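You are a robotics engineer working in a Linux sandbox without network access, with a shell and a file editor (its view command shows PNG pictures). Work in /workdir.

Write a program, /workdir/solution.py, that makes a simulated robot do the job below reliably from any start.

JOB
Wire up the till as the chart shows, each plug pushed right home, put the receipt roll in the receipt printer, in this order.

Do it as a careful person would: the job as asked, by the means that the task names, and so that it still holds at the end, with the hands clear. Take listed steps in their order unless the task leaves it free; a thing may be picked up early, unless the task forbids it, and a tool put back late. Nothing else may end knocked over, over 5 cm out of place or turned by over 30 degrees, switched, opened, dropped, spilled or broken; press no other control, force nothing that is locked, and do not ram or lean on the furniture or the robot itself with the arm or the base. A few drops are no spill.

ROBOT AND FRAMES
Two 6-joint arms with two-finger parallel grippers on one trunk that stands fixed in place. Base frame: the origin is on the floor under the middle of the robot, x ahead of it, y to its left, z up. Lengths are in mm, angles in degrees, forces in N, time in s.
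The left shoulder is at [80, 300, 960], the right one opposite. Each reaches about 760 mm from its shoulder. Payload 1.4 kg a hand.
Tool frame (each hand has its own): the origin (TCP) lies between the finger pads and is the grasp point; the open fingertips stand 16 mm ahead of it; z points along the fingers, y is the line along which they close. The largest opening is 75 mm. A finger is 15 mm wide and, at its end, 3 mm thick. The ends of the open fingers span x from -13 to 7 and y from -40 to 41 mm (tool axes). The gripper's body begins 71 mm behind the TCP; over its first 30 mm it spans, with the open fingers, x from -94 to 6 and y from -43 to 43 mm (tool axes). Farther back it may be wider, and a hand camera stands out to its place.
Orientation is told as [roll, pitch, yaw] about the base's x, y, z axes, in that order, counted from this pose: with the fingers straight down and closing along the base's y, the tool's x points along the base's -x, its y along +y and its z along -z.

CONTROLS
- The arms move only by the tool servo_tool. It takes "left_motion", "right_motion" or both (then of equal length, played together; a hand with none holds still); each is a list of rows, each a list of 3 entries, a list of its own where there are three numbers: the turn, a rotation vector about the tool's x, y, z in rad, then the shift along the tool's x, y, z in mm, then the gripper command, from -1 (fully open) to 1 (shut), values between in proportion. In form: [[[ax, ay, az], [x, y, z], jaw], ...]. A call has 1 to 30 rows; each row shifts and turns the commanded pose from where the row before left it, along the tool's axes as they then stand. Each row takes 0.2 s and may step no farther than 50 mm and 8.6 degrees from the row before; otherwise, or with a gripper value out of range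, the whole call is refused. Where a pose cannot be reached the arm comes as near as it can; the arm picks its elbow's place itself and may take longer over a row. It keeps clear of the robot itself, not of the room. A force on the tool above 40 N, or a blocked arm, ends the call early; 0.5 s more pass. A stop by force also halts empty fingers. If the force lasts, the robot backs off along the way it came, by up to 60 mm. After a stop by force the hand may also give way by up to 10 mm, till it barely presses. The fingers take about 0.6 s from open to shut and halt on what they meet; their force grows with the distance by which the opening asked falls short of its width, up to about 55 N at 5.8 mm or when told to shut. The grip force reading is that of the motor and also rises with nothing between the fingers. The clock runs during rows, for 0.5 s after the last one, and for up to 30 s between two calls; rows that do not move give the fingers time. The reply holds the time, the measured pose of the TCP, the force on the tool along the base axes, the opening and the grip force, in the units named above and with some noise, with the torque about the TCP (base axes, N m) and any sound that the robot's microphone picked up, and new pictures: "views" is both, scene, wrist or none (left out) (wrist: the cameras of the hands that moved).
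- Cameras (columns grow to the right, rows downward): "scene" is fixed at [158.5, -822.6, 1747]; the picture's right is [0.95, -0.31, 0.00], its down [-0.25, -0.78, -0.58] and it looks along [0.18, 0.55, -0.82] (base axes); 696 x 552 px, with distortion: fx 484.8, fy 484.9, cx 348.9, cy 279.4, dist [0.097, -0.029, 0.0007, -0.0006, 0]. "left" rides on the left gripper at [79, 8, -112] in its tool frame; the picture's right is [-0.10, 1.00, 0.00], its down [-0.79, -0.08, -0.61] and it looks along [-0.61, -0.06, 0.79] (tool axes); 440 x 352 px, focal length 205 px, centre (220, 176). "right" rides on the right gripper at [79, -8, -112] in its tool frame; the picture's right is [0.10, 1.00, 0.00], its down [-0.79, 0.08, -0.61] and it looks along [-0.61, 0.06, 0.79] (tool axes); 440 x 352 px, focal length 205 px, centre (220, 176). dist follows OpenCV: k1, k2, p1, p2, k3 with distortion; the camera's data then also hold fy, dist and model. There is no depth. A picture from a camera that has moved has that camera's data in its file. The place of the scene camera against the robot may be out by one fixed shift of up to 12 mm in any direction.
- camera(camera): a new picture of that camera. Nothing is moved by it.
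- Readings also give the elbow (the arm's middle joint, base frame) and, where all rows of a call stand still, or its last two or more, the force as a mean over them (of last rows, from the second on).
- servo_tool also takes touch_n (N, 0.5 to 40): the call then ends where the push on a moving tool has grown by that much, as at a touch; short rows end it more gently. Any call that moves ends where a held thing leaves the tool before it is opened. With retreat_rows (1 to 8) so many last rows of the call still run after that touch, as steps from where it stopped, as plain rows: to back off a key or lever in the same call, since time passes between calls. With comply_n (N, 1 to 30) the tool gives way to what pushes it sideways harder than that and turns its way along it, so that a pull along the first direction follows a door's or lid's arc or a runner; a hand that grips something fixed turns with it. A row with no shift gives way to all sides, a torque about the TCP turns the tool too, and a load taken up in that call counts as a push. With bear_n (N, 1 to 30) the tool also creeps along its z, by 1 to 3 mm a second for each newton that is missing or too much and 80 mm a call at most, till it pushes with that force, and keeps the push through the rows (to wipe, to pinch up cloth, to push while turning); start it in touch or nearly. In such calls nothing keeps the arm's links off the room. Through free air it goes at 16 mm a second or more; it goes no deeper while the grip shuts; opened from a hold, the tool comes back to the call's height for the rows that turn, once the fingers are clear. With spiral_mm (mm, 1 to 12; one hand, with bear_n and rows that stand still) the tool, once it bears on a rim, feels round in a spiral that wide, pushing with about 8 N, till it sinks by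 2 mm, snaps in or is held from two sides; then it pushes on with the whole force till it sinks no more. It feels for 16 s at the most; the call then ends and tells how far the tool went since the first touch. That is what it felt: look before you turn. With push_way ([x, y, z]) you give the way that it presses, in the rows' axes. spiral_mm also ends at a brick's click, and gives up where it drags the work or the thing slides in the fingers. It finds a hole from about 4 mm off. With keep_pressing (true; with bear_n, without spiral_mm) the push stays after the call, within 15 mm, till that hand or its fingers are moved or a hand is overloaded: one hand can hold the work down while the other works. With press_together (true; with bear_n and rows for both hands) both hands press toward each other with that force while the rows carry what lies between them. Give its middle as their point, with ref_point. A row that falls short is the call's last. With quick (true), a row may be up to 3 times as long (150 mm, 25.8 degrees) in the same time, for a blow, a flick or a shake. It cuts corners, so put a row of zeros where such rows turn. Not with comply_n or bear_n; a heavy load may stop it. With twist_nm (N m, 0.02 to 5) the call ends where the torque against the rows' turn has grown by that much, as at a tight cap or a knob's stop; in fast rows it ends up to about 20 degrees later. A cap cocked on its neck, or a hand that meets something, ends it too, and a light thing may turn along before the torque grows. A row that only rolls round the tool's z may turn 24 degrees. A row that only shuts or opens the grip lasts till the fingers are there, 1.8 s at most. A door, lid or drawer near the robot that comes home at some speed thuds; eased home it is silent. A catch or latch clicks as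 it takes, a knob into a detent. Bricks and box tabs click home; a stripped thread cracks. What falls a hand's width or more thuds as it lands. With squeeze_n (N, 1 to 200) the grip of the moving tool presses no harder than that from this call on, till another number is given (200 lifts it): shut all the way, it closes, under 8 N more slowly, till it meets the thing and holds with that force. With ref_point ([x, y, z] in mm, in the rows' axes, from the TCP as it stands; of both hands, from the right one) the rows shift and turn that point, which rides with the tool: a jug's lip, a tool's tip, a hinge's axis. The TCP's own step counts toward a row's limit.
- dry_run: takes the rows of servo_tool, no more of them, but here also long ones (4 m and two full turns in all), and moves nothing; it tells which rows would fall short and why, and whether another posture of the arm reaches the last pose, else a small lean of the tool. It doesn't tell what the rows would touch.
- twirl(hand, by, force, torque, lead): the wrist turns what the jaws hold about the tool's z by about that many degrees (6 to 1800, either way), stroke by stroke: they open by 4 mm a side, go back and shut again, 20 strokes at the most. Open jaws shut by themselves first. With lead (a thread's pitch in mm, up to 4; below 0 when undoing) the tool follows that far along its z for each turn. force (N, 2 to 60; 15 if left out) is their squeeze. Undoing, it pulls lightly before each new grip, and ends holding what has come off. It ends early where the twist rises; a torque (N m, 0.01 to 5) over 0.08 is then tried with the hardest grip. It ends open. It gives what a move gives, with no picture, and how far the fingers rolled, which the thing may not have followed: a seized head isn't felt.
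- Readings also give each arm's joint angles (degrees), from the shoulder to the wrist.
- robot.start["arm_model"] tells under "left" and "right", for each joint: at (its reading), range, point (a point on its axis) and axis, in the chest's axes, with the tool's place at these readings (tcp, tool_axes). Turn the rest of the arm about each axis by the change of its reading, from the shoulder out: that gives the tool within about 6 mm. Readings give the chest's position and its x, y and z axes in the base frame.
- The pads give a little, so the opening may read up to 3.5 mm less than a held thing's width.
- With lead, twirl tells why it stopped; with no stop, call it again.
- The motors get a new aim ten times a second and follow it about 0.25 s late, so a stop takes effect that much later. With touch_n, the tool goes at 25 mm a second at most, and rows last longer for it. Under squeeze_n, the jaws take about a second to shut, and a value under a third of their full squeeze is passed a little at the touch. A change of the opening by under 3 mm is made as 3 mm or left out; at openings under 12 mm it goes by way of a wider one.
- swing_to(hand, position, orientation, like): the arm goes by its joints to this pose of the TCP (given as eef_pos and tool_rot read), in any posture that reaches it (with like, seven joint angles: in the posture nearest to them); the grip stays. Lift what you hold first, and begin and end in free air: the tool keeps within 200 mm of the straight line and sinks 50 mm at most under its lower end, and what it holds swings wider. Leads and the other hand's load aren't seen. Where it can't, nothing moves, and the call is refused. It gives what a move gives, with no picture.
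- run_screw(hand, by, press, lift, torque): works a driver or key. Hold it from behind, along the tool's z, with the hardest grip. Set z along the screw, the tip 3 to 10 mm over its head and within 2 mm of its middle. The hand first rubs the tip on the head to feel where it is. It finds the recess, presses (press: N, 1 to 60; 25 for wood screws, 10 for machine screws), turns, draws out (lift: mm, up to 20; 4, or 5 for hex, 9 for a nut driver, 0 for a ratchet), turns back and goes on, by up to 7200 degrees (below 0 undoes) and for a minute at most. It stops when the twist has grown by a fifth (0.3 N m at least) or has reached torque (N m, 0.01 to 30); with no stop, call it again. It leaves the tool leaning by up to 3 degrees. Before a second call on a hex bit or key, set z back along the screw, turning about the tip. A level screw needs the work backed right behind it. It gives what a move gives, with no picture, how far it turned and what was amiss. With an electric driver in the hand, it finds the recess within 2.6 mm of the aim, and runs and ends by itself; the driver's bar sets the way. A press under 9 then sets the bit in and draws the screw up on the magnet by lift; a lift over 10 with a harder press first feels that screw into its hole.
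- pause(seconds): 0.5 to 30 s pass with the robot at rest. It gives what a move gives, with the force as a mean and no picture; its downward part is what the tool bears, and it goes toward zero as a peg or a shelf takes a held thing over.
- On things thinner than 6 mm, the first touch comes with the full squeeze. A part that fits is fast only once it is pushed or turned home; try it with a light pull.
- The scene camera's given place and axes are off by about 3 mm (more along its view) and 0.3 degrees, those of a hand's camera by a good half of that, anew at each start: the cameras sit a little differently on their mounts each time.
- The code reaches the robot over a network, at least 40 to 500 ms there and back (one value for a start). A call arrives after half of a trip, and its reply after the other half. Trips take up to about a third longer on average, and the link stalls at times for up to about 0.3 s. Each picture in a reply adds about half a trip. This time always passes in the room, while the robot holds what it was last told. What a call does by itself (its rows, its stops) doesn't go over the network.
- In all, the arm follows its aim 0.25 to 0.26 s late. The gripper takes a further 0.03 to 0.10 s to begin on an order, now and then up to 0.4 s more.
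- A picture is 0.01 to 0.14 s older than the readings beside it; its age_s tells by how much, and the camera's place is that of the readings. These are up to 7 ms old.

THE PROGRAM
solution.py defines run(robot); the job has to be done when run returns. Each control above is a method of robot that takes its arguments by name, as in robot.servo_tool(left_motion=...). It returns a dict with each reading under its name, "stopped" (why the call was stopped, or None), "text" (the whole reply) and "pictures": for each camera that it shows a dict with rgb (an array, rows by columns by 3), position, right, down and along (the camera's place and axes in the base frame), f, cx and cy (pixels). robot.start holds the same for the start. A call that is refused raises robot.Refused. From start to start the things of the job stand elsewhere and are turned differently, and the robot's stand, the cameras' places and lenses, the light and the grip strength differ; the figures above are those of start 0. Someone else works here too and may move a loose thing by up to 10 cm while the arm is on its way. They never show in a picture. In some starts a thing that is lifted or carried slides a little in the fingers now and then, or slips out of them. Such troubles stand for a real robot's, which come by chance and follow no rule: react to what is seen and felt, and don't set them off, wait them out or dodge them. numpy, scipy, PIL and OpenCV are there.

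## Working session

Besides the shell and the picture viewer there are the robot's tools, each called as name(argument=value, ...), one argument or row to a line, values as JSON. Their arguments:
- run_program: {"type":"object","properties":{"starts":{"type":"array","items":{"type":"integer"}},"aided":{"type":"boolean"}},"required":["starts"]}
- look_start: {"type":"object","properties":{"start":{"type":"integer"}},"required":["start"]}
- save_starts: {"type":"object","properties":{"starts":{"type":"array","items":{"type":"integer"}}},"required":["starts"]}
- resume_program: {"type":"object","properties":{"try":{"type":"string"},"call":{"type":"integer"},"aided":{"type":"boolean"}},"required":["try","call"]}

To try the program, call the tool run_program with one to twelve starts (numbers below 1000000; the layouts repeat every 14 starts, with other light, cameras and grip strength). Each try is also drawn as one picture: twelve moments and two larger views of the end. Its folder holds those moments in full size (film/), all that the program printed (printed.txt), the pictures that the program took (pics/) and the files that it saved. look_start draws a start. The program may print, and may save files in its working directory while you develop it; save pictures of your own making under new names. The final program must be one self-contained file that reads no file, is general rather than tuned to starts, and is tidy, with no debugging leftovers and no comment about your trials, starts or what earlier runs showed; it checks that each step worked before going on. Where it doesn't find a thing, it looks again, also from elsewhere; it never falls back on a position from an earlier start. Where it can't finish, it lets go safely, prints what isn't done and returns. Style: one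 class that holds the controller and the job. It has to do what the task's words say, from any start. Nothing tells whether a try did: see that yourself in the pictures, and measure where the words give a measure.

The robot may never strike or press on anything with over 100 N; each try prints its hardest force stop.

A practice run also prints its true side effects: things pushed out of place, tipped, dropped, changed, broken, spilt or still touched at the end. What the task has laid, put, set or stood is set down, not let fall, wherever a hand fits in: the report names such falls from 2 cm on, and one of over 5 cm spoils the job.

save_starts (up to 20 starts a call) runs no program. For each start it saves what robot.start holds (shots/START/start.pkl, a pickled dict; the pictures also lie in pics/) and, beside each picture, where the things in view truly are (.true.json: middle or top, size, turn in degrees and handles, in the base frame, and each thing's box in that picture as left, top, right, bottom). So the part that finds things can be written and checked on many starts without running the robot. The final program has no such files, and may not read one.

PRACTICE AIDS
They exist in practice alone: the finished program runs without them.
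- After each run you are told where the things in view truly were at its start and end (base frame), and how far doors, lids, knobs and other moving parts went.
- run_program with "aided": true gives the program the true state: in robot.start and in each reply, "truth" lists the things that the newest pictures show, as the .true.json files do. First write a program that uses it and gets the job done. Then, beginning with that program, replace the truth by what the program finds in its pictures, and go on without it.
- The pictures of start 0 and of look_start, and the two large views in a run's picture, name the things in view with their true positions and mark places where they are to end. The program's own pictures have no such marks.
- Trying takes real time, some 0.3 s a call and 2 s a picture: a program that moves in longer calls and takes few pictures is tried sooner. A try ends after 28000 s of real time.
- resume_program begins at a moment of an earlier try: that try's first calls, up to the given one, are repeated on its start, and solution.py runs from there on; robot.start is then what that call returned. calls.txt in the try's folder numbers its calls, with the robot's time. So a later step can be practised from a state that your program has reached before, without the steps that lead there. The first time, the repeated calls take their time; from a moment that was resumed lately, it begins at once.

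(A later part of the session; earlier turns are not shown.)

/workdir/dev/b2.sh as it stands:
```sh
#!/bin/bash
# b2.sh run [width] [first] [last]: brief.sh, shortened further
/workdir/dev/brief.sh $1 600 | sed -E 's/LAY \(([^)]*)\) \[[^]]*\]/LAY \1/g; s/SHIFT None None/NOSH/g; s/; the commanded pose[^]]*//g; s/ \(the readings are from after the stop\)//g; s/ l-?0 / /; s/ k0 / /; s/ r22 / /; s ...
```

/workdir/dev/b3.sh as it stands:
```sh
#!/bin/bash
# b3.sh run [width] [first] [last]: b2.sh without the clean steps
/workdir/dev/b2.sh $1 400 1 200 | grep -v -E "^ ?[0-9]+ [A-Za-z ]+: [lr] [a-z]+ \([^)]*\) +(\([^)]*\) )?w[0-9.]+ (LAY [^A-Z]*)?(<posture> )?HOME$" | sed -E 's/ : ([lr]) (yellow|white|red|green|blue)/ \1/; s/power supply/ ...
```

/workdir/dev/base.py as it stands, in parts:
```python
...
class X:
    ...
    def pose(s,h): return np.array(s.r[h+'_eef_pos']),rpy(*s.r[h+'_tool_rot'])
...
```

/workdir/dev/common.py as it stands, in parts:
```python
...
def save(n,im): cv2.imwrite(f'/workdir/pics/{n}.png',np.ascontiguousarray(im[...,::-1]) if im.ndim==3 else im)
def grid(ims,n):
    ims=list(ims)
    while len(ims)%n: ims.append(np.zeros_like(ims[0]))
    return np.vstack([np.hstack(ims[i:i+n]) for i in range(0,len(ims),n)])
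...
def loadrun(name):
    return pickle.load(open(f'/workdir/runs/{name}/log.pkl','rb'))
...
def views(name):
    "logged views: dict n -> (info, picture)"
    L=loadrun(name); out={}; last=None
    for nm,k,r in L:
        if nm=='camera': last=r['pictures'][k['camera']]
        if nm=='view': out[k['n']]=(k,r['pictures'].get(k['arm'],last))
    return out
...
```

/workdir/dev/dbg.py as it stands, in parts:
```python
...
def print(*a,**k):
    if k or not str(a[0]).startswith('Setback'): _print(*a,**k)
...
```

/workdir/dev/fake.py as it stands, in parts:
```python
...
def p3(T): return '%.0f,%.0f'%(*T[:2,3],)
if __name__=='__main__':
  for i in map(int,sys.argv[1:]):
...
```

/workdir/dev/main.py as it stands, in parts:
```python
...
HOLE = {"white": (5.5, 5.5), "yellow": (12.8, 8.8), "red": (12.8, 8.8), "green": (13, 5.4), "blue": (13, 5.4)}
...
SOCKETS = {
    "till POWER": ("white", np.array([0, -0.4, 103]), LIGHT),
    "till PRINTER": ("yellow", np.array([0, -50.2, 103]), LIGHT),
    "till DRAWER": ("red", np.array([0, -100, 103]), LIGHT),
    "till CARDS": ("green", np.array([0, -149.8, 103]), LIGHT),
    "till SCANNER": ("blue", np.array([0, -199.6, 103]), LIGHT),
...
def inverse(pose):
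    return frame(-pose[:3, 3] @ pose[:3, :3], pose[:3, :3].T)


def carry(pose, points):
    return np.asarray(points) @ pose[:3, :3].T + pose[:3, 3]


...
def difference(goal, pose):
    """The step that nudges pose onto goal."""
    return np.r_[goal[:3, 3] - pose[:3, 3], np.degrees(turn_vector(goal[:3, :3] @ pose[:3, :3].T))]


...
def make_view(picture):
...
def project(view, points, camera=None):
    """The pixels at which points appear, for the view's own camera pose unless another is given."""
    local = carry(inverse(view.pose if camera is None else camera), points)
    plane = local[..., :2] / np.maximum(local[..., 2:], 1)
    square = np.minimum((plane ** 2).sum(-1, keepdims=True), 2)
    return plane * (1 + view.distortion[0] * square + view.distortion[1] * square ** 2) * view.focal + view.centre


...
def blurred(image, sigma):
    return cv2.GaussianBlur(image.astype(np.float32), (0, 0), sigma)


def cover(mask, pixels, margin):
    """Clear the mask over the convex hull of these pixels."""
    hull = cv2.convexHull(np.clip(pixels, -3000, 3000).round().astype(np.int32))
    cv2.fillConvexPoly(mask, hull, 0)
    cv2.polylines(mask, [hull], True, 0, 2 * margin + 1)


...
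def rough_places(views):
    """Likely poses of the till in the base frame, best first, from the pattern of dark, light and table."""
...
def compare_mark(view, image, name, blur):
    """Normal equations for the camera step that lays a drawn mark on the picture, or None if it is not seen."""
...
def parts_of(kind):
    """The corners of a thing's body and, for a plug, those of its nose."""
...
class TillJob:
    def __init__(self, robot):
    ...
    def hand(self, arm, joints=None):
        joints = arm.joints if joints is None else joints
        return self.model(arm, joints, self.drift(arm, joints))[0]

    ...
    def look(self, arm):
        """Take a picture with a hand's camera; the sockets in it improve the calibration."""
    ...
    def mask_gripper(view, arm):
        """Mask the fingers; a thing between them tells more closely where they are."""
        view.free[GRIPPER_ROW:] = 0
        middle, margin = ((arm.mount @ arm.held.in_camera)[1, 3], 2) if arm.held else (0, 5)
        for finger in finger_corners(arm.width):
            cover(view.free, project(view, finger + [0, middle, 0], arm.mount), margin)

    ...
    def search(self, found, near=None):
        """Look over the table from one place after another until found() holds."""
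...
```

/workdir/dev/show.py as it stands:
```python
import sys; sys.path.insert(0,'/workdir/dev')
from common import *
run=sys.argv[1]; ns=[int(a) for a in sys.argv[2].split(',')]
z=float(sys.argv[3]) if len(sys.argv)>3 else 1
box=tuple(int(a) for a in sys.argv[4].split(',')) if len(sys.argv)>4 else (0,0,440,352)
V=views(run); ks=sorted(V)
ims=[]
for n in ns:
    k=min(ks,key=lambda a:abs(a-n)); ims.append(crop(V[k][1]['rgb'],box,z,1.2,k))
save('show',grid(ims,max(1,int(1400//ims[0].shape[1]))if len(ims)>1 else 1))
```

```bash
cd /workdir && for s in 211 212 213 214 215 218 220 222 223; do echo == $s; dev/b3.sh 039_start$s 150 1 14 | grep -v "END\|^ SH"; done
```

```text
== 211
 135 drawer r (-68 -466/-92) (t48.5 k12 s-10) w15.1 LAY -135 -411/-70 <blocked> <blocked> <blocked> 166 STUCK M !! reseat out 4.51 1.00 out 4.64 1.00 
 344 roll (-46 324 31/-0) w56.9 363 BAY ok 0.59
== 212
 101 POWER l (-211 13/-87)  w11.9 HOME SH(-135 -198/93)
 127 drawer r (-35 -168/93) (t20 l-18 s0) w16.0
 317 roll (-45 325 30/-1) w56.8 337 BAY ok 0.94
== 213
 133 POWER l (-16 235 30/0)  w12.2 <pop'> LAY -185 12/-70 HOME
 165 POWER l (-186 34/-66) (t43 s-7) w11.8 HOME SH(-72 -197/88)
 194 drawer l (-47 -197/88) (t35 l26 k180 r12 s0) SB has moved
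 200 drawer r (-57 -545/-91) (t48.5 l9 r12 s-3) w15.1 LAY -110 -424/-70 HOME SH(-70 -449/-84)
 229 DRAWER r (-167 -419/-84) (t20 s0 u7.7) w15.0
 268 cr r (-202 -539/-96)  w15.8 LAY -135 -556/-70 M <posture> HOME
 404 roll (-45 324 29/-1) w56.9 424 BAY ok 0.94
== 214
 264 SCANNER r (-140 -661/-71)  w15.8 HOME out 2.06 0.97
 314 roll (-46 327 29/-1) w56.8 <the held thing left the tool> SB the roll slipped out of the fingers
 327 roll (-45 324 29/-1) w56.8 347 BAY ok 0.64
== 215
 115 POWER l (-59 253/7)  SB is not where it was
 120 POWER l (-51 228/-5) (t43 s-7) SB is not where it was
 129 POWER r (-141 239/10) (t43 k12 s-3) SB is not where it was
 135 POWER l (-112 234/-0) (t55 s-3) SB is not where it was SH(-179 230/165)
 144 POWER l (-179 230/-165) (t0 k180 s0) SB missed
 155 POWER l (-16 235 30/0) (t48.5 s-3) w11.9 <pop'> LAY -185 12/-70 HOME
 186 POWER l (-230 16/-95) (t43 s-10) SB missed
 199 POWER l (-228 15/-98) (t43 s-7) SB is not where it was
 205 POWER l (-228 16/-97) (t43 r12 s-7) SB is not where it was
 211 POWER l (-16 235 30/0) (t43 s-10) w12.2 <pop'> LAY -185 12/-70 HOME
 274 drawer r (-41 -479/-83) (t48.5 k12 s-10) w15.1 LAY -135 -411/-70 HOME SH(-109 -421/-94)
 304 DRAWER r (-59 -391/-34) (t35 r14 s-45) w2.0
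 370 CARDS r (-146 -522/-57)  w15.7 HOME SH(-110 -461/-113)
 393 scanner r (-85 -491/-113) (t0 s0) w15.9
== 218
 21 printer l (-108 312/86)  w15.1 LAY -110 -134/-70 HOME SH(-104 -160/-83)
 51 PRINTER r (-154 -130/-83) (t20 k180 s0 u7.7) w14.8 SH(-79 -151/-81)
 67 PRINTER r (-104 -151/-81) (t0 k180 s0 u7.7) w15.2
 136 POWER l (-207 15/-82)  w12.0 HOME SH(-70 -465/-85)
 162 drawer r (-28 -465/-85) (t20 l18 s0) w16.9
 254 CARDS r (-152 -558/-77)  w15.9 M M HOME
 379 roll (-45 324 29/1) w56.9 398 BAY ok 0.96
== 220
 50 PRINTER r (-121 -131/-71) (t35 s-7) w15.1 M HOME
 165 DRAWER r (-157 -391/-63)  w15.1 <blocked> <blocked> <blocked> <blocked> 191 STUCK M !! reseat out 5.69 1.00 out 5.27 1.00 out 5.57 1.00
 349 roll (-44 326 30/-1) w56.8 371 BAY ok 0.67
== 222
 109 POWER l (-56 254/5)  SB is not where it was
 113 POWER l (-52 232/-6)  SB is not where it was
 121 POWER l (-85 244/-2) (t48.5 s-3) SB is not where it was
 129 POWER l (-83 245/-1) (t43 r12 s-3) SB is not where it was
 133 POWER l (-59 235/-5) (t48.5 r12 s-3) SB is not where it was
 137 POWER l (-16 235 30/0)  w12.2 <pop'> LAY -185 12/-70 <posture> HOME
 173 POWER l (-114 244/8) (t48.5 s-3) SB is not where it was
 177 POWER l (-92 236/-3) (t43 r12 s-3) SB is not where it was SH(-121 242/-117)
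 185 POWER l (-121 242/-177) (t20 k180 s0) SB is not where it was
 189 POWER l (-16 235 30/0)  w12.0 <pop'> LAY -185 12/-70 <posture> HOME
 243 drawer r (-138 -434/-93) (t48.5 s-10) w15.1 LAY -150 -402/-70 SB sits askew in the fingers
 344 CARDS r (-215 -548/-105) (t43 r12 s-3) w15.8 M HOME
 449 roll (-46 323 30/-1) w56.9 470 BAY ok 0.86
== 223
 21 printer l (-23 203/89) (t0 l-10 r12 s0) w14.9
 36 printer r (-72 204/93)  w15.1 LAY -135 -121/-70 SB sits askew in the fingers
 171 drawer r (-63 -188/101) (t48.5 k-12 s-10) w15.1 LAY -185 -383/-70 HOME SH(-90 -455/-88)
 198 DRAWER r (-140 -455/-88) (t20 s0 u7.7) w14.9
 235 cr r (-142 -389/-80) (t43 r12 s-10) w15.8 LAY -110 -570/-70 M HOME
 274 CARDS r (-117 -567/-65)  w15.8 HOME SH(-101 -476/-90)
 296 scanner r (-126 -506/-90) (t20 s0 u6.05) w15.8
 311 scanner r (-99 -479/-88) (t48.5 s-3) w15.8 LAY -135 -666/-70 M HOME
 402 roll (-46 323 30/-0) w56.9 424 BAY ok 0.70
```

```bash
cd /workdir && cat > dev/lays.py <<'E'
import glob,re,sys
col=sys.argv[1]; first=int(sys.argv[2])
for f in sorted(glob.glob('/workdir/runs/0[2-9][0-9]_start*/dbg.txt')):
    run=f.split('/')[3]; st=int(re.search(r'start(\d+)',f)[1])
    if int(run[:3])<first or st%14==9: continue
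    L=open(f).read().split('\n'); kind=None; out=[]
    for i,l in enumerate(L):
        m=re.search(r'WORK .* : (.) (\w+) ',l)
        if m: kind,arm=m[2],m[1]
        m=re.search(r'LAY \((\S+) (\S+) \S+ / (\S+)\) \[(.*)\]',l)
        if m and kind==col:
            home=False; res='-'
            for k in L[i+1:]:
                if 'HOME' in k: home=True
                if 'WORK' in k and not home: res='redo'; break
                if home and ' table ' in k:
                    r=re.findall(r' %s\((\S+) (\S+) \S+ / (\S+)\)(\S*?)[01]\.\d(?= )'%col[0],k); res=';'.join(','.join(x) for x in r) or 'none'; break
            out.append('%s%s,%s[%s]>%s'%(arm,m[1],m[2],m[4].replace(' ','').replace(',0,',',',1),res))
    if out: print(run[:3],st,st%14,*out[:3])
E
python dev/lays.py white 23 | cut -c1-170
```

```text
023 154 0 l-175,6[421,-40,0]>-212,18,-84,
023 155 1 l-135,-16[421,-40,0]>-155,-8,-72,
023 156 2 l-175,6[421,-40,20]>-181,13,-71,
023 157 3 l-175,6[400,-20,0]>-172,15,-70,
023 158 4 l-175,6[421,-40,20]>-191,14,-77,
023 159 5 r-175,6[400,-20,45]>-227,1,-103,
023 160 6 l-175,6[421,-40,0]>-182,18,-71,
023 161 7 l-175,6[421,-40,0]>-183,5,-76,
023 162 8 l-175,6[400,-20,0]>-212,17,-83,
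023 164 10 l-135,-16[421,-40,0]>-122,-18,-67,
023 165 11 l-175,6[400,-20,20]>-185,9,-77,
023 167 13 l-175,6[400,-20,0]>-192,-10,-89,
024 168 0 l-150,-8[396,-40,0]>-142,4,-62,
024 169 1 l-166,1[421,-40,0]>-156,7,-66,
024 173 5 r-166,1[400,-20,45]>redo l-166,1[421,-40,0]>-145,1,-65,
024 175 7 l-166,1[421,-40,0]>-153,3,-67,
024 176 8 l-166,1[400,-20,0]>-151,-12,-73,
024 181 13 l-166,1[400,-20,0]>-157,-13,-77,
027 182 0 l-166,1[421,-40,0]>-175,16,-70,
027 183 1 l-166,1[421,-40,0]>-144,-19,-73,
027 184 2 l-166,1[421,-40,20]>-119,-27,-71, l-110,-30[421,-40,20]>-119,-27,-71,
027 185 3 l-166,1[421,-40,0]>redo l-166,1[421,-40,0]>-85,42,-39,
027 186 4 l-166,1[421,-40,20]>-173,15,-67,
027 187 5 r-166,1[400,-20,45]>-215,-6,-102,
027 188 6 l-166,1[421,-40,0]>-153,18,-59,
027 189 7 l-166,1[421,-40,0]>-151,6,-65,
027 190 8 l-166,1[400,-20,0]>-158,3,-68,
027 192 10 l-166,1[421,-40,20]>-171,11,-71,
027 193 11 l-166,1[400,-20,20]>-149,1,-63,
027 194 12 l-166,1[400,-20,20]>-171,-2,-76,
036 196 0 l-185,12[421,-40,0]>-202,16,-80,
036 197 1 l-185,12[421,-40,0]>-193,24,-74,
036 198 2 l-185,12[400,-20,0]>-191,6,-81,
036 199 3 l-185,12[400,-20,0]>-192,66,-66,
036 200 4 l-185,12[400,-20,0]>-179,1,-76,
036 201 5 r-185,12[400,-20,45]>-225,-1,-104,
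036 202 6 l-185,12[421,-40,0]>-195,16,-78,
036 203 7 l-185,12[421,-40,0]>-179,9,-75,
036 204 8 l-185,12[400,-20,0]>-221,14,-92,
036 206 10 l-185,12[421,-40,20]>-203,18,-80,
036 207 11 l-185,12[400,-20,20]>-212,14,-87,
036 209 13 l-135,-16[421,-40,0]>-135,-6,-65,
039 210 0 l-185,12[421,-40,0]>redo l-185,12[421,-40,0]>redo l-185,12[400,-20,0]>redo
039 211 1 l-185,12[421,-40,0]>-192,16,-75,
039 212 2 l-185,12[400,-20,0]>-211,13,-87,
039 213 3 l-185,12[400,-20,0]>none l-185,12[400,-20,0]>-186,34,-66,
039 214 4 l-185,12[400,-20,0]>-184,-8,-84,
039 215 5 r-185,12[400,-20,45]>-59,253,7, l-185,12[400,-20,0]>-230,16,-95, l-185,12[421,-40,0]>-184,16,-71,
039 216 6 l-185,12[421,-40,0]>-190,12,-76,
039 218 8 l-185,12[400,-20,0]>-207,15,-82,
039 220 10 l-185,12[421,-40,20]>-189,13,-77,
039 221 11 l-185,12[400,-20,20]>none l-185,12[400,-20,20]>none l-185,12[400,-20,20]>none
039 222 12 l-185,12[400,-20,20]>-56,254,5, l-185,12[400,-20,20]>none l-185,12[400,-20,20]>-201,-3,-89,
039 223 13 l-185,12[400,-20,0]>-184,11,-75,
```

```bash
cd /workdir && awk '$1>=96 && $1<=200' runs/039_start210/dbg.txt | grep -v "table\|press -\|press 15\|press 8" | cut -c1-150 | head -44
```

```text
  96   look r marks 7 [-154.5 67.9 164.9 -0.4 -20.0 0.5] corr [-0.2 -1.2 -0.7]
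  96 WORK power supply : l white (-86 68 7 / -92) (t43 l0 k0 r12 s-3 u0)
  99   look l marks 0 [-83.9 98.2 87.1 -0.2 -42.8 -91.8] corr [-0.1 0.0 -0.1]
 102   look l marks 0 [-90.0 68.2 36.7 0.3 -43.0 -94.8] corr [-0.1 0.0 -0.2]
 105   picked w 12.00 prior [7.7 -0.0 -8.0 -0.0 -3.8 0.0]
 105 LAY (-185 12 6 / -70) [421, 0, -40, 0]
 111   look l marks 1 [-76.0 231.3 37.1 -0.0 -41.9 -0.4] corr [-0.9 -5.0 0.6] held 0.84 [7.2 -1.0 -7.5 0.0 -4.6 0.3]
 114   look l marks 1 [-40.8 234.7 37.9 -0.4 -42.7 0.2] corr [-0.2 -0.1 -0.2] held 0.97 [7.2 -1.0 -7.7 0.0 -5.4 0.3]
 116   look l marks 1 [-35.5 234.6 39.8 -0.1 -41.8 -0.3] corr [-0.1 -0.6 0.1] held 0.72 [7.2 -1.0 -7.7 0.0 -5.6 0.3]
 117   aligned [3.9 0.9 0.1]
 120   press 21 [4.0 1.2 -0.7]
 120 MISSED power supply
 124   look l marks 1 [-73.0 239.2 38.2 0.5 -42.1 -0.2] corr [-0.3 0.2 -0.4] held 0.88 [4.6 -0.8 -7.1 0.0 -5.6 0.3]
 127   look l marks 1 [-38.7 234.3 37.9 -0.3 -41.9 -0.1] corr [0.2 -0.6 0.4] held 0.95 [4.6 -0.7 -7.1 0.1 -4.3 0.3]
 129   look l marks 1 [-32.9 235.4 38.6 -0.4 -42.6 -0.1] corr [-0.0 0.0 -0.0] held 0.95 [4.6 -0.7 -7.3 0.1 -4.3 0.2]
 134   aligned [1.3 0.3 -0.1]
 137   press 21 [1.1 0.2 -0.8]
 137 MISSED power supply
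 140   look l marks 1 [-74.5 236.3 38.2 0.7 -42.1 -0.4] corr [-0.2 0.2 -0.2] held 0.97 [3.8 -0.7 -7.1 0.1 -4.3 0.2]
 143   look l marks 1 [-37.8 232.9 37.7 -0.2 -42.9 -0.4] corr [-0.0 -1.2 0.2] held 0.97 [3.9 -0.6 -7.1 0.1 -5.1 0.2]
 145   look l marks 0 [-31.6 237.4 39.9 -0.2 -41.8 0.2] corr [0.1 0.1 0.1] held 0.85 [4.0 -0.6 -7.1 0.1 -4.2 0.2]
 149   aligned [1.0 2.1 1.2]
 152   press 21 [0.9 2.2 0.6]
 152 MISSED power supply
 155   look l marks 1 [-73.0 238.2 39.9 0.7 -41.9 -0.5] corr [-0.2 0.2 -0.2] held 0.97 [3.4 -0.6 -7.0 0.1 -4.2 0.2]
 158   look l marks 0 [-35.6 235.2 37.7 -0.2 -43.0 0.1] corr [0.1 0.0 0.0] held 0.95 [3.4 -0.6 -7.0 0.1 -4.2 0.2]
 160   look l marks 1 [-32.6 233.1 37.6 0.0 -42.9 -0.5] corr [0.1 -0.8 0.4] held 0.90 [3.4 -0.6 -7.1 0.1 -4.5 0.2]
 161   aligned [0.1 -0.6 -1.7]
 164   press 21 [-0.0 -0.6 -2.3]
 164 MISSED power supply
 167   look l marks 1 [-76.0 239.1 37.5 0.6 -42.2 -0.3] corr [-0.2 0.3 -0.2] held 0.97 [3.4 -0.6 -7.1 0.1 -4.5 0.1]
 170   look l marks 0 [-37.7 235.2 37.3 -0.3 -42.7 0.2] corr [0.1 0.1 0.0] held 0.90 [3.4 -0.6 -7.1 0.1 -4.5 0.1]
 172   look l marks 1 [-32.4 231.8 39.7 -0.0 -42.4 -0.6] corr [-0.1 -1.4 0.2] held 0.93 [3.5 -0.5 -7.2 0.1 -4.3 0.2]
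 175   aligned [0.2 0.3 0.6]
 178   press 21 [-0.0 0.3 0.2]
 178 MISSED power supply
 182   look l marks 1 [-72.1 236.8 39.5 0.7 -42.4 -0.6] corr [-0.3 0.3 -0.3] held 0.97 [3.5 -0.5 -7.2 0.1 -4.3 0.2]
 185   look l marks 0 [-37.8 234.8 36.5 -0.2 -42.9 -0.1] corr [0.1 -0.0 0.0] held 0.97 [3.5 -0.4 -7.1 0.1 -3.9 0.2]
 188   look l marks 0 [-32.1 237.1 37.5 -0.0 -43.0 0.0] corr [0.1 0.1 0.0] held 0.93 [3.4 -0.4 -7.1 0.1 -3.9 0.2]
 189   aligned [0.2 1.5 -1.8]
 192   press 21 [-0.1 1.6 -2.4]
 192 MISSED power supply
 194 SETBACK power supply : a white plug did not go into the power supply socket [12.0, 2.1]
 200   look l marks 1 [-111.7 237.3 166.9 0.1 -0.1 -0.1] corr [-0.4 -0.6 0.2]
```

```bash
cd /workdir && cat src/c_marks.py; cat dev/m9b.py | head -30; awk '$1<=25' runs/039_start210/dbg.txt | grep look | cut -c1-120
```

```text
# ---------------------------------------------------------------- the camera's pose from the sockets' marks


def draw_mark(name, y, z, blur):
    """The look of a socket with its painted frame and label at these places on its face."""
    colour, _, shade = SOCKETS[name]

    def patch(width, height, up=0.0):
        return ((ndtr((y + width / 2) / blur[0]) - ndtr((y - width / 2) / blur[0]))
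                * (ndtr((z - up + height / 2) / blur[1]) - ndtr((z - up - height / 2) / blur[1])))[..., None]

    ink = (25, 25, 25) if colour in ("white", "yellow") else (230, 230, 230)
    face, paint, ink, rim, hole = (np.array([shade, PAINT[colour], ink, (105,) * 3, (22,) * 3]) / 255) ** 2.2
    width, height = HOLE[colour]
    light = (face + (patch(30.85, 23.75) - patch(28.35, 21.25) + patch(45.75, 11.95, 20.5)) * (paint - face)
             + patch(41, 7, 20.5) * 0.3 * (ink - paint)
             + patch(width + 1.5, height + 1.5) * (rim - face) + patch(width, height) * (hole - rim))
    return np.maximum(light, 1e-4) ** (1 / 2.2)


def footprint(view, camera, place):
    """How far a pixel reaches along y and z on the devices' faces at this place."""
    if carry(inverse(camera), place)[2] < 50 or camera[0, 3] > -30:
        return np.full(2, np.inf)
    pixels = project(view, place + np.array([(0, 0, 0), (0, 1, 0), (0, 0, 1)]), camera)
    return np.linalg.norm(np.linalg.pinv((pixels[1:] - pixels[0]).T), axis=1)


def spot_mark(view, name, reach):
    """The pixel of a socket, sought within reach mm of where it should be, or None."""
    place = SOCKETS[name][1]
    size = footprint(view, view.pose, place)
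    if size.max() > 3.5:
        return None
    points = lattice([0], np.r_[-24 - reach:25 + reach], np.r_[-15 - reach:29 + reach])[0]
    pixels = project(view, place + points)
    free = (sample(view.free, pixels) > 0.99).astype(np.float32)
    if free.mean() < 0.15:
        return None
    inner = points[reach:-reach, reach:-reach]
    mark = blurred(draw_mark(name, inner[..., 1], inner[..., 2], 0.8 * size), 1.2)
    image, ones = blurred(sample(view.image, pixels), 1.2) / 255, np.ones(mark.shape[:2], np.float32)

    def total(a, b):
        return cv2.matchTemplate(a * free, np.ascontiguousarray(b), cv2.TM_CCORR)

    count = np.maximum(total(1, ones), 1)
    both = seen = drawn = 0
    for a, b in zip(cv2.split(image), cv2.split(mark)):
        sum_a, sum_b = total(a, ones), total(1, b)
        both += total(a, b) - sum_a * sum_b / count
        seen += total(a * a, ones) - sum_a ** 2 / count
        drawn += total(1, b * b) - sum_b ** 2 / count
    score = both / np.sqrt(np.maximum(seen * drawn, 1e-3)) * (count > 0.6 * ones.size)
    i, j = np.unravel_index(score.argmax(), score.shape)
    if score[i, j] < 0.7 or min(i, j) == 0 or max(i, j) == 2 * reach:
        return None
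    return project(view, place + [0, i - reach, j - reach])


def pose_from_spots(view, spots, prior, trust):
    """The camera pose that puts most of the spotted sockets on their pixels, and how many those are."""
    places, pixels = np.array([SOCKETS[name][1] for name in spots]), np.array(list(spots.values()))

    def fit(chosen):
        camera = prior
        for _ in range(3):
            now = project(view, places[chosen], camera).ravel()
            slope = np.transpose([project(view, places[chosen], nudged(camera, e / 100)).ravel() - now
                                  for e in np.eye(6)]) * 100
            pull = slope.T @ (pixels[chosen].ravel() - now) - trust @ difference(camera, prior)
            camera = nudged(camera, np.linalg.solve(slope.T @ slope + trust, pull))
        step = difference(camera, prior)
        miss = np.linalg.norm(project(view, places, camera) - pixels, axis=1)
        return np.minimum(miss ** 2, 25).sum() + step @ trust @ step, camera, np.flatnonzero(miss < 5)

    pairs = [[i, j] for i in range(len(places)) for j in range(max(0, i - 2), i + 1)]
    agreeing = min(map(fit, pairs), key=lambda result: result[0])[2]
    return (fit(agreeing)[1] if len(agreeing) else prior), len(agreeing)


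def compare_mark(view, image, name, blur):
    """Normal equations for the camera step that lays a drawn mark on the picture, or None if it is not seen."""
    place, (eye, axes) = SOCKETS[name][1], (view.pose[:3, 3], view.pose[:3, :3])
    size = footprint(view, view.pose, place)
    if size.max() > 3:
        return None
    corners = project(view, place + lattice([0], [-25, 25], [-15, 29]).reshape(-1, 3))
    low, high = (np.clip(c, 0, image.shape[1::-1]).astype(int) for c in (corners.min(0), corners.max(0) + 2))
    rows, columns = (index.ravel() for index in np.mgrid[low[1]:high[1], low[0]:high[0]])
    rays = np.c_[(np.c_[columns, rows] - view.centre) / view.focal, np.ones(len(rows))] @ axes.T
    rays *= -eye[0] / np.maximum(rays[:, :1], 1e-6)
    _, y, z = (eye + rays - place).T
    used = (abs(y) < np.where(z < 12, 19, 24.5)) & (z > -14.5) & (z < 28.5) & (view.free[rows, columns] > 0)
    if used.sum() * size.prod() < 180:
        return None
    rays, y, z, seen = rays[used], y[used], z[used], image[rows[used], columns[used]]
    mark, along_y, along_z = (draw_mark(name, y + a, z + b, size * blur) for a, b in ((0, 0), (0.05, 0), (0, 0.05)))
    plain = (abs(y) > 21) | (abs(z - 20.5) > 4.5)
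    weight = start = np.where(plain, 1, 0.05)
    for _ in range(3):
        error, gain = np.empty_like(mark), np.empty(3)
        for c in range(3):
            terms = np.c_[mark[:, c], np.ones(len(y)), mark[:, c] * y / 25, mark[:, c] * z / 25]
            normal = (terms.T * weight) @ terms + np.diag([1e-9, 0.002, 1e-9, 1e-9]) * len(y)
            lighting = np.linalg.solve(normal, (terms.T * weight) @ seen[:, c])
            error[:, c], gain[c] = seen[:, c] - terms @ lighting, lighting[0]
        length = np.linalg.norm(error, axis=1)
        scale = max(2.5 * np.median(length[plain]), 6)
        weight = start / (1 + (length / scale) ** 2) ** 2
    contrast = weight @ ((seen - np.average(seen, 0, weight)) ** 2).sum(1)
    label = (abs(y) < 22) & (abs(z - 20.5) < 5.5)
    miscoloured = blur < 1 and label.sum() > 5 and np.ptp(np.median(error[label], 0)) > 0.16 * gain.mean()
    if miscoloured or weight @ length ** 2 > 0.5 * contrast or gain.min() <= 0:
        return None
    slide = np.eye(3)[1:] - rays[:, 1:, None] / rays[:, :1, None] * np.eye(3)[0]
    slide = np.concatenate([slide, np.radians(np.cross(rays[:, None], slide))], 2)
    slope = (np.stack([along_y - mark, along_z - mark], 2) / 0.05 * gain[:, None] @ slide).reshape(-1, 6)
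    weighted = slope.T * np.repeat(weight, 3) / (2 * scale) ** 2
    return weighted @ slope, weighted @ error.ravel()


def track(view, covariance):
    """Correct view.pose by the sockets in sight; gives how many they are, the pose measured and its covariance."""
    prior, trust = view.pose, np.linalg.inv(covariance)
    deviations = np.sqrt(np.diag(covariance))
    doubt = deviations[:3].max() + 4.5 * deviations[3:].max()
    for reach in ([110] if doubt > 12 else []) + ([26 if doubt > 3 else 14] if doubt > 1.2 else []):
        spots = {name: pixel for name in SOCKETS if (pixel := spot_mark(view, name, reach)) is not None}
        if spots:
            view.pose, _ = pose_from_spots(view, spots, prior, trust)
    for blur in (2, 1.2, 0.8, 0.8):
        image = blurred(view.image, np.sqrt(blur ** 2 - 0.63))
        marks = [mark for name in SOCKETS if (mark := compare_mark(view, image, name, blur)) is not None]
        if not marks:
            break
        normal, pull = (sum(parts) for parts in zip(*marks))
        noise = np.linalg.inv(normal + 1e-3 * np.diag(np.diag(trust)))
        measured = nudged(view.pose, noise @ pull)
        view.pose = nudged(view.pose, np.linalg.solve(normal + trust, pull - trust @ difference(view.pose, prior)))
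    step = difference(view.pose, prior)
    if len(marks) < (4 if doubt > 12 else 2 if doubt > 5 else 1) or step @ trust @ step > 100:
        view.pose = prior
        return 0, None, None
    return len(marks), measured, noise + spread(0.1, 0.1, 0.1, 0.03, 0.03, 0.03)


import sys; sys.path.insert(0,'/workdir/dev')
from common import *
import main
V=views(sys.argv[1]); ims=[]
for n in map(int,sys.argv[2].split(',')):
    d,pic=V[n]; v=main.make_view(pic); v.pose=d['pose']; im=pic['rgb'].copy()
    for k,(c,p,s) in main.SOCKETS.items():
        if main.carry(main.inverse(v.pose),p)[2]>40:
            q=main.project(v,p+np.array([(0,-15,-12),(0,15,-12),(0,15,12),(0,-15,12)])); cv2.polylines(im,[q.round().astype(np.int32)],True,(255,0,0),1)
    ims.append(im); print(n,d['joints'].round())
save('show',grid(ims,3))
   2   look l marks 8 [-133.6 58.3 179.8 -0.3 -31.9 -2.3] corr [-0.4 -2.1 4.1]
   4   look l marks 5 [-102.6 21.1 114.6 0.4 -40.1 -25.3] corr [1.1 1.9 0.4]
   6   look l marks 4 [-103.0 95.3 115.6 -0.5 -39.5 24.7] corr [-1.2 -2.4 -0.3]
   9   look r marks 7 [-119.6 -200.7 172.1 -2.2 -28.8 -0.4] corr [8.9 0.0 -3.0]
  11   look r marks 6 [-99.4 -235.9 112.8 -0.3 -39.3 -24.2] corr [1.0 2.9 -0.2]
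  13   look r marks 6 [-98.6 -163.6 114.4 -0.2 -40.3 24.0] corr [1.8 -1.8 0.3]
  16   look l marks 2 [-144.1 279.0 164.6 -0.3 -0.3 -0.1] corr [1.5 0.2 1.4]
  19   look r marks 7 [-146.7 -22.0 162.7 -0.3 -0.4 0.3] corr [1.3 -1.6 -0.1]
  21   look r marks 6 [-144.8 -277.6 166.6 0.4 0.1 -0.6] corr [1.1 2.6 1.6]
  23   look r marks 6 [-202.4 -498.3 164.3 0.4 -20.1 -0.6] corr [-1.3 1.3 -1.1]
```

```bash
cd /workdir/dev && cat > m10.py <<'E'
import sys; sys.path.insert(0,'/workdir/dev')
from common import *
import main
from main import *
# zoomed view of the socket and the held plug with the believed outlines
V=views(sys.argv[1]); ims=[]; name=sys.argv[3]; R=int(sys.argv[4]) if len(sys.argv)>4 else 55
for n in map(int,sys.argv[2].split(',')):
    d,pic=V[n]; v=main.make_view(pic); v.pose=d['pose']; p=SOCKETS[name][1]; c=project(v,p+[0,0,5]).astype(int); k=400//(2*R)+1
    x0,y0=max(c[0]-R,0),max(c[1]-R,0)
    im=cv2.resize(pic['rgb'][y0:y0+2*R,x0:x0+2*R],None,fx=k,fy=k,interpolation=cv2.INTER_CUBIC)
    def P(q): return (((project(v,q)-[x0,y0])+.5)*k-.5).round().astype(np.int32)
    for w,h,u in((30.85,23.75,0),(45.75,11.95,20.5),(*HOLE[SOCKETS[name][0]],0)):
        cv2.polylines(im,[P(p+np.array([(0,-w/2,u-h/2),(0,w/2,u-h/2),(0,w/2,u+h/2),(0,-w/2,u+h/2)]))],True,(255,0,0),1)
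    if d['held']:
        for part in parts_of(d['held'][0]): cv2.polylines(im,[cv2.convexHull(P(carry(v.pose@d['held'][1],part)))],True,(0,255,0),1)
    cv2.putText(im,str(n),(3,15),0,.5,(255,255,0),1); ims.append(im)
save('show',grid(ims,3))
E
OMP_NUM_THREADS=1 python m10.py 039_start210 111,114,116,124,127,129 "power supply"
```

```text
(no output)
```

View /workdir/pics/show.png

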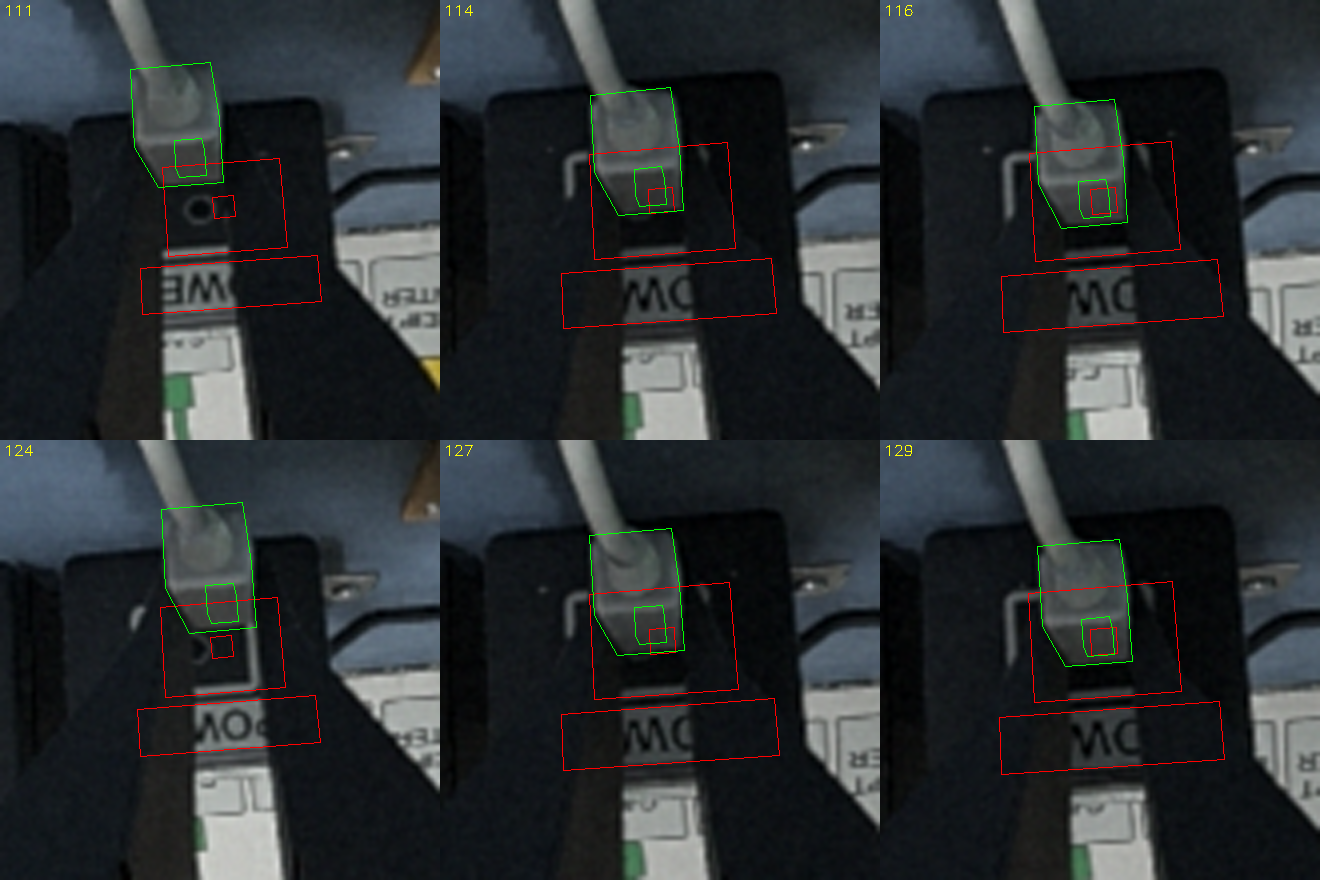

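```bash
cd /workdir/dev && cat > m11.py <<'E'
import sys; sys.path.insert(0,'/workdir/dev')
from common import *
import main
from main import *
V=views(sys.argv[1]); ims=[]
for n in map(int,sys.argv[2].split(',')):
    d,pic=V[n]; v=make_view(pic); v.pose=d['pose']
    arm=SimpleNamespace(mount=d['nominal'],width=d['width'],held=d['held'] and SimpleNamespace(in_camera=d['held'][1]))
    TillJob.mask_gripper(v,arm)
    for k,p,s in d['plugs']:
        if carry(inverse(v.pose),p[:3,3])[2]>60:
            for part in parts_of(k): cover(v.free,project(v,carry(p,part)),2)
    if d['held']:
        for part in parts_of(d['held'][0]): cover(v.free,project(v,carry(v.pose@d['held'][1],part)),1)
    ms={k:compare_mark(v,blurred(v.image,.1),k,.8) for k in SOCKETS}
    print(n,{k:np.sqrt(np.diag(m[0])[:3]).round(1).tolist() for k,m in ms.items() if m is not None})
    im=(pic['rgb']*(0.6+0.4*v.free[...,None])*1.5).clip(0,255).astype(np.uint8)
    for k,(c,p,s) in SOCKETS.items():
        if carry(inverse(v.pose),p)[2]>40:
            q=project(v,p+np.array([(0,-15,-12),(0,15,-12),(0,15,12),(0,-15,12)])); cv2.polylines(im,[q.round().astype(np.int32)],True,(255,0,0),1)
    ims.append(im[:250])
save('show',grid(ims,3))
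E
OMP_NUM_THREADS=1 python m11.py 039_start210 111,114,116,124,127,129; awk '$1<=100' ../runs/039_start210/dbg.txt | grep "look l" | cut -c1-110 | tail -12
```

```text
111 {'power supply': [0.4, 2.3, 3.7]}
114 {'power supply': [1.3, 1.4, 10.3]}
116 {'power supply': [0.7, 1.6, 4.0]}
124 {'power supply': [0.8, 1.4, 6.8]}
127 {'power supply': [1.6, 0.8, 10.4]}
129 {'power supply': [1.2, 1.2, 8.0]}
   2   look l marks 8 [-133.6 58.3 179.8 -0.3 -31.9 -2.3] corr [-0.4 -2.1 4.1]
   4   look l marks 5 [-102.6 21.1 114.6 0.4 -40.1 -25.3] corr [1.1 1.9 0.4]
   6   look l marks 4 [-103.0 95.3 115.6 -0.5 -39.5 24.7] corr [-1.2 -2.4 -0.3]
  16   look l marks 2 [-144.1 279.0 164.6 -0.3 -0.3 -0.1] corr [1.5 0.2 1.4]
  26   look l marks 0 [-59.2 26.0 91.5 21.4 -33.0 -100.0] corr [-0.1 -0.1 -0.2]
  30   look l marks 0 [-42.3 -5.8 45.3 21.8 -33.1 -99.2] corr [-0.2 -0.0 -0.2]
  43   look l marks 0 [-68.7 28.4 83.9 -0.3 -42.7 -82.7] corr [-0.1 -0.0 -0.2]
  46   look l marks 0 [-72.7 -0.2 38.3 -0.0 -43.1 -83.3] corr [-0.1 -0.1 -0.2]
  58   look l marks 3 [-76.7 132.0 48.2 0.7 -42.6 -1.3] corr [-2.0 0.7 0.2] held 0.98 [4.9 -0.8 -7.0 0.1 -5.0 
  60   look l marks 2 [-40.5 131.6 47.2 -0.2 -42.3 0.1] corr [-0.1 0.8 -0.1] held 0.96 [4.9 -1.0 -7.0 0.1 -5.6
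  62   look l marks 1 [-36.6 131.4 48.4 -0.3 -41.6 -0.2] corr [0.1 -0.0 -0.2] held 0.96 [4.8 -1.0 -7.1 0.1 -5.
  99   look l marks 0 [-83.9 98.2 87.1 -0.2 -42.8 -91.8] corr [-0.1 0.0 -0.1]
```

View /workdir/pics/show.png

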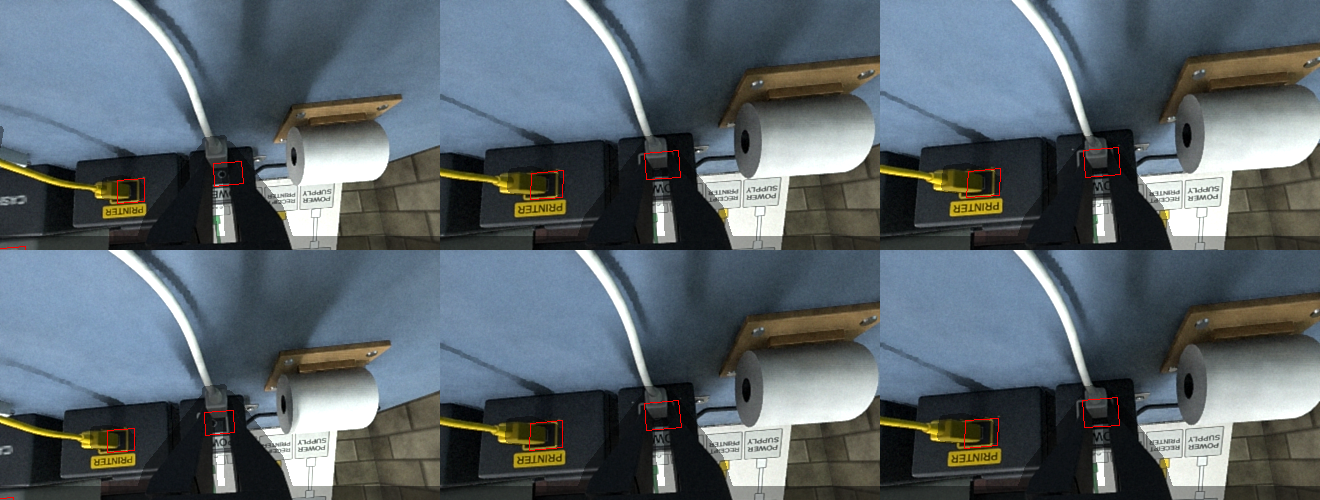

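```bash
cd /workdir/dev && cat > replay.py <<'E'
"replay the looks of a run through the current main.py; yields (n, logged view dict, new view, arm, job)"
import sys; sys.path.insert(0,'/workdir/dev')
from common import *
import main
from main import *
def replay(run,upto=10**9,hook=None):
    L=loadrun(run); j=TillJob.__new__(TillJob); j.robot=SimpleNamespace(start=L[0][2]); TillJob.__init__(j,j.robot)
    first=True; j.drive=lambda *a,**k:None; j.sight_held=lambda *a:None
    for k,d,r in L:
        if k!='view': continue
        if d['n']>upto: return
        if first:
            pics=L[0][2]['pictures']; vs=[make_view(pics[n]) for n in("left","right","scene")]
            for v,a in zip(vs,j.arms): j.mask_gripper(v,a)
            j.rough=j.till=rough_places(vs)[0]; first=False
        arm=[a for a in j.arms if a.name==d['arm']][0]; arm.joints,arm.travel,arm.width=d['joints'],d['travel'],d['width']; j.reply=r
        j.plugs=[SimpleNamespace(kind=a,pose=b,socket=c) for a,b,c in d['plugs']]; j.roll=None if d['roll'] is None else SimpleNamespace(kind='roll',pose=d['roll'])
        arm.held=None
        if d['held']:
            c=[p for p in j.plugs+[j.roll] if p and p.kind==d['held'][0] and not getattr(p,'socket',None)]
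            arm.held=c[0] if len(c)==1 else SimpleNamespace(kind=d['held'][0],pose=np.eye(4),socket=None)
            if len(c)!=1: j.plugs.append(arm.held)
            arm.held.in_camera,arm.held.known=d['held'][1],True
        before=j.hand(arm)
        if hook: hook(d['n'])
        v=j.look(arm); yield d,v,before,j
if __name__=='__main__':
    lo,hi=int(sys.argv[2]),int(sys.argv[3]); N=[0]
    sm=main.spot_mark
    def spy(view,name,reach):
        r=sm(view,name,reach)
        if r is not None and N[0]>=lo: print('   spot',name,reach,(r-project(view,SOCKETS[name][1])).round(1))
        return r
    main.spot_mark=spy
    for d,v,b,j in replay(sys.argv[1],hi,lambda n:N.__setitem__(0,n)):
        if d['n']>=lo: print(d['n'],d['arm'][0],'marks',d['marks'],v.marks,'corr',difference(v.hand,b)[:3].round(1),'vs log',difference(v.hand,d['hand'])[:3].round(1))
E
OMP_NUM_THREADS=1 python replay.py 039_start210 99 116
```

```text
99 l marks 0 0 corr [0. 0. 0.] vs log [0. 0. 0.]
102 l marks 0 0 corr [0. 0. 0.] vs log [0. 0. 0.]
   spot receipt printer 26 [10.1 -1.7]
111 l marks 1 1 corr [-0.9 -5.   0.7] vs log [0. 0. 0.]
   spot receipt printer 14 [ 3.2 -0.2]
114 l marks 1 1 corr [-0.3 -0.2 -0.2] vs log [0. 0. 0.]
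   spot receipt printer 14 [ 4.4 -0.3]
116 l marks 1 1 corr [-0.2 -0.7 -0. ] vs log [0. 0. 0.]
```

```bash
cd /workdir/dev && OMP_NUM_THREADS=1 python m10.py 039_start210 111,114,124 "receipt printer" 45; grep -n "HOME receipt\|HOME till PRINTER" ../runs/039_start210/dbg.txt | head
```

```text
35:  68 HOME receipt printer
50:  94 HOME till PRINTER
```

View /workdir/pics/show.png

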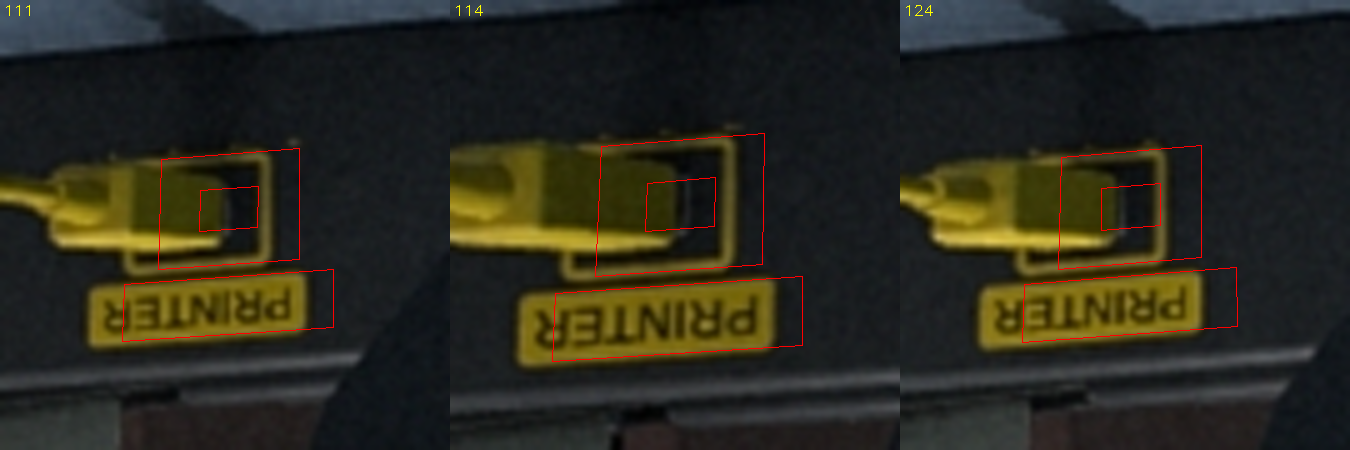

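```bash
cd /workdir && awk '$1>=205 && $1<=232' runs/039_start216/dbg.txt | cut -c1-170 | head -16; dev/b3.sh 039_start216 260 17 40; cd dev; OMP_NUM_THREADS=1 python show.py 039_start216 209,211,214,220,222,225
```

```text
 205 !! ['heard: snap']
 205   press 21 [14.3 -0.9 0.6]
 207 HOME till DRAWER
 209   look r marks 2 [-161.5 -417.3 166.9 0.2 -0.0 -0.2] corr [0.7 0.1 0.6]
 209   table g(-125 -420 6 / -89)1.0 b(-110 -493 6 / -84)1.0 b(-42 -194 5 / 33)1.0 g(-142 -76 6 / 89)0.7? roll (-45 325 31 / -1)
 209 WORK card reader : r green (-125 -420 6 / -89) (t43 l0 k0 r22 s1 u0)
 211   look r marks 1 [-127.5 -397.6 84.8 -0.1 -42.4 -89.1] corr [-1.0 -1.1 -0.0]
 214   look r marks 1 [-124.9 -415.2 37.7 0.3 -42.8 -90.1] corr [-0.1 -0.6 -0.2]
 216 SETBACK card reader : the fingers missed a green plug [25.8, 18.5]
 220   look r marks 4 [-141.0 -418.1 165.7 0.1 -0.1 0.0] corr [0.1 -0.3 0.2]
 220   table g(-128 -420 6 / -89)1.0 b(-102 -492 6 / -73)1.0 b(-42 -192 5 / 33)1.0 g(-142 -76 6 / 89)0.7? roll (-45 325 31 / -1)
 220 WORK card reader : r green (-128 -420 6 / -89) (t43 l0 k-12 r22 s-3 u0)
 222   look r marks 1 [-123.3 -393.2 84.4 -0.2 -42.3 -101.4] corr [0.2 -0.1 -0.1]
 225   look r marks 1 [-125.7 -414.1 35.9 0.6 -42.6 -101.9] corr [0.4 0.2 -0.2]
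 227 SETBACK card reader : the fingers missed a green plug [25.8, 18.5]
 231   look r marks 3 [-145.7 -423.1 166.1 -0.1 0.1 -0.2] corr [-0.0 -0.4 0.1]
 359 scanner r (-108 -502/-58)R74 (t0 l-10 r12 s0) w10.1
 406 SCANNER r (-145 -656/-68)  SB lies tipped SH(-147 -692/-99) 145.00
 408 SCANNER r (-147 -662/-69)R88 (t0 l10 k-20 s0) w10.1
 424 SCANNER r (-130 -690/-92) (t48.5 s-3) SB lies tipped SH(-137 -694/-93) 145.00
 426 SCANNER r (-137 -694 10/-93)R89 (t0 l18 s0) SB a finger landed on
 446 SCANNER r (-134 -690/-91) (t43 r12 s-3) SB lies tipped
 448 SCANNER r (-16 -415 40/0) (t48.5 s-3) w16.2 <pop'> LAY -135 -666/-70 HOME
 480 SCANNER r (-136 -663/-68) (t43 k-12 s-3) SB lies tipped SH(-137 -698/-103) 35.00
 482 SCANNER r (-137 -668/-73)R66 (t0 l34 r12 s0) SB lies tipped SH(-138 -696/-98) 145.00
 484 SCANNER r (-138 -666/-68)R89 (t0 l26 k-20 r12 s0) w10.1
 508 SCANNER r (-121 -693/-98)  SB lies tipped
 510 SCANNER r (-16 -415 40/0) (t48.5 s-7) w16.0 <pop'> LAY -135 -666/-70 M HOME
 555 SCANNER r (-132 -663/-63) (t43 k12 r12 s-3) SB otherface NOSH
 568 SCANNER r (-16 -415 40/0) (t43 s-10) w16.2 <pop'> LAY -135 -666/-70 HOME
 600 SCANNER r (-118 -659/-59) (t48.5 k12 s-3) SB has moved
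 623 END 1774.80 real 1290 cpu 163 {'printer': 1, 'DRAWER': 3, 'cr': 7, 'scanner': 3, 'SCANNER': 15, 'blue': 3}
```

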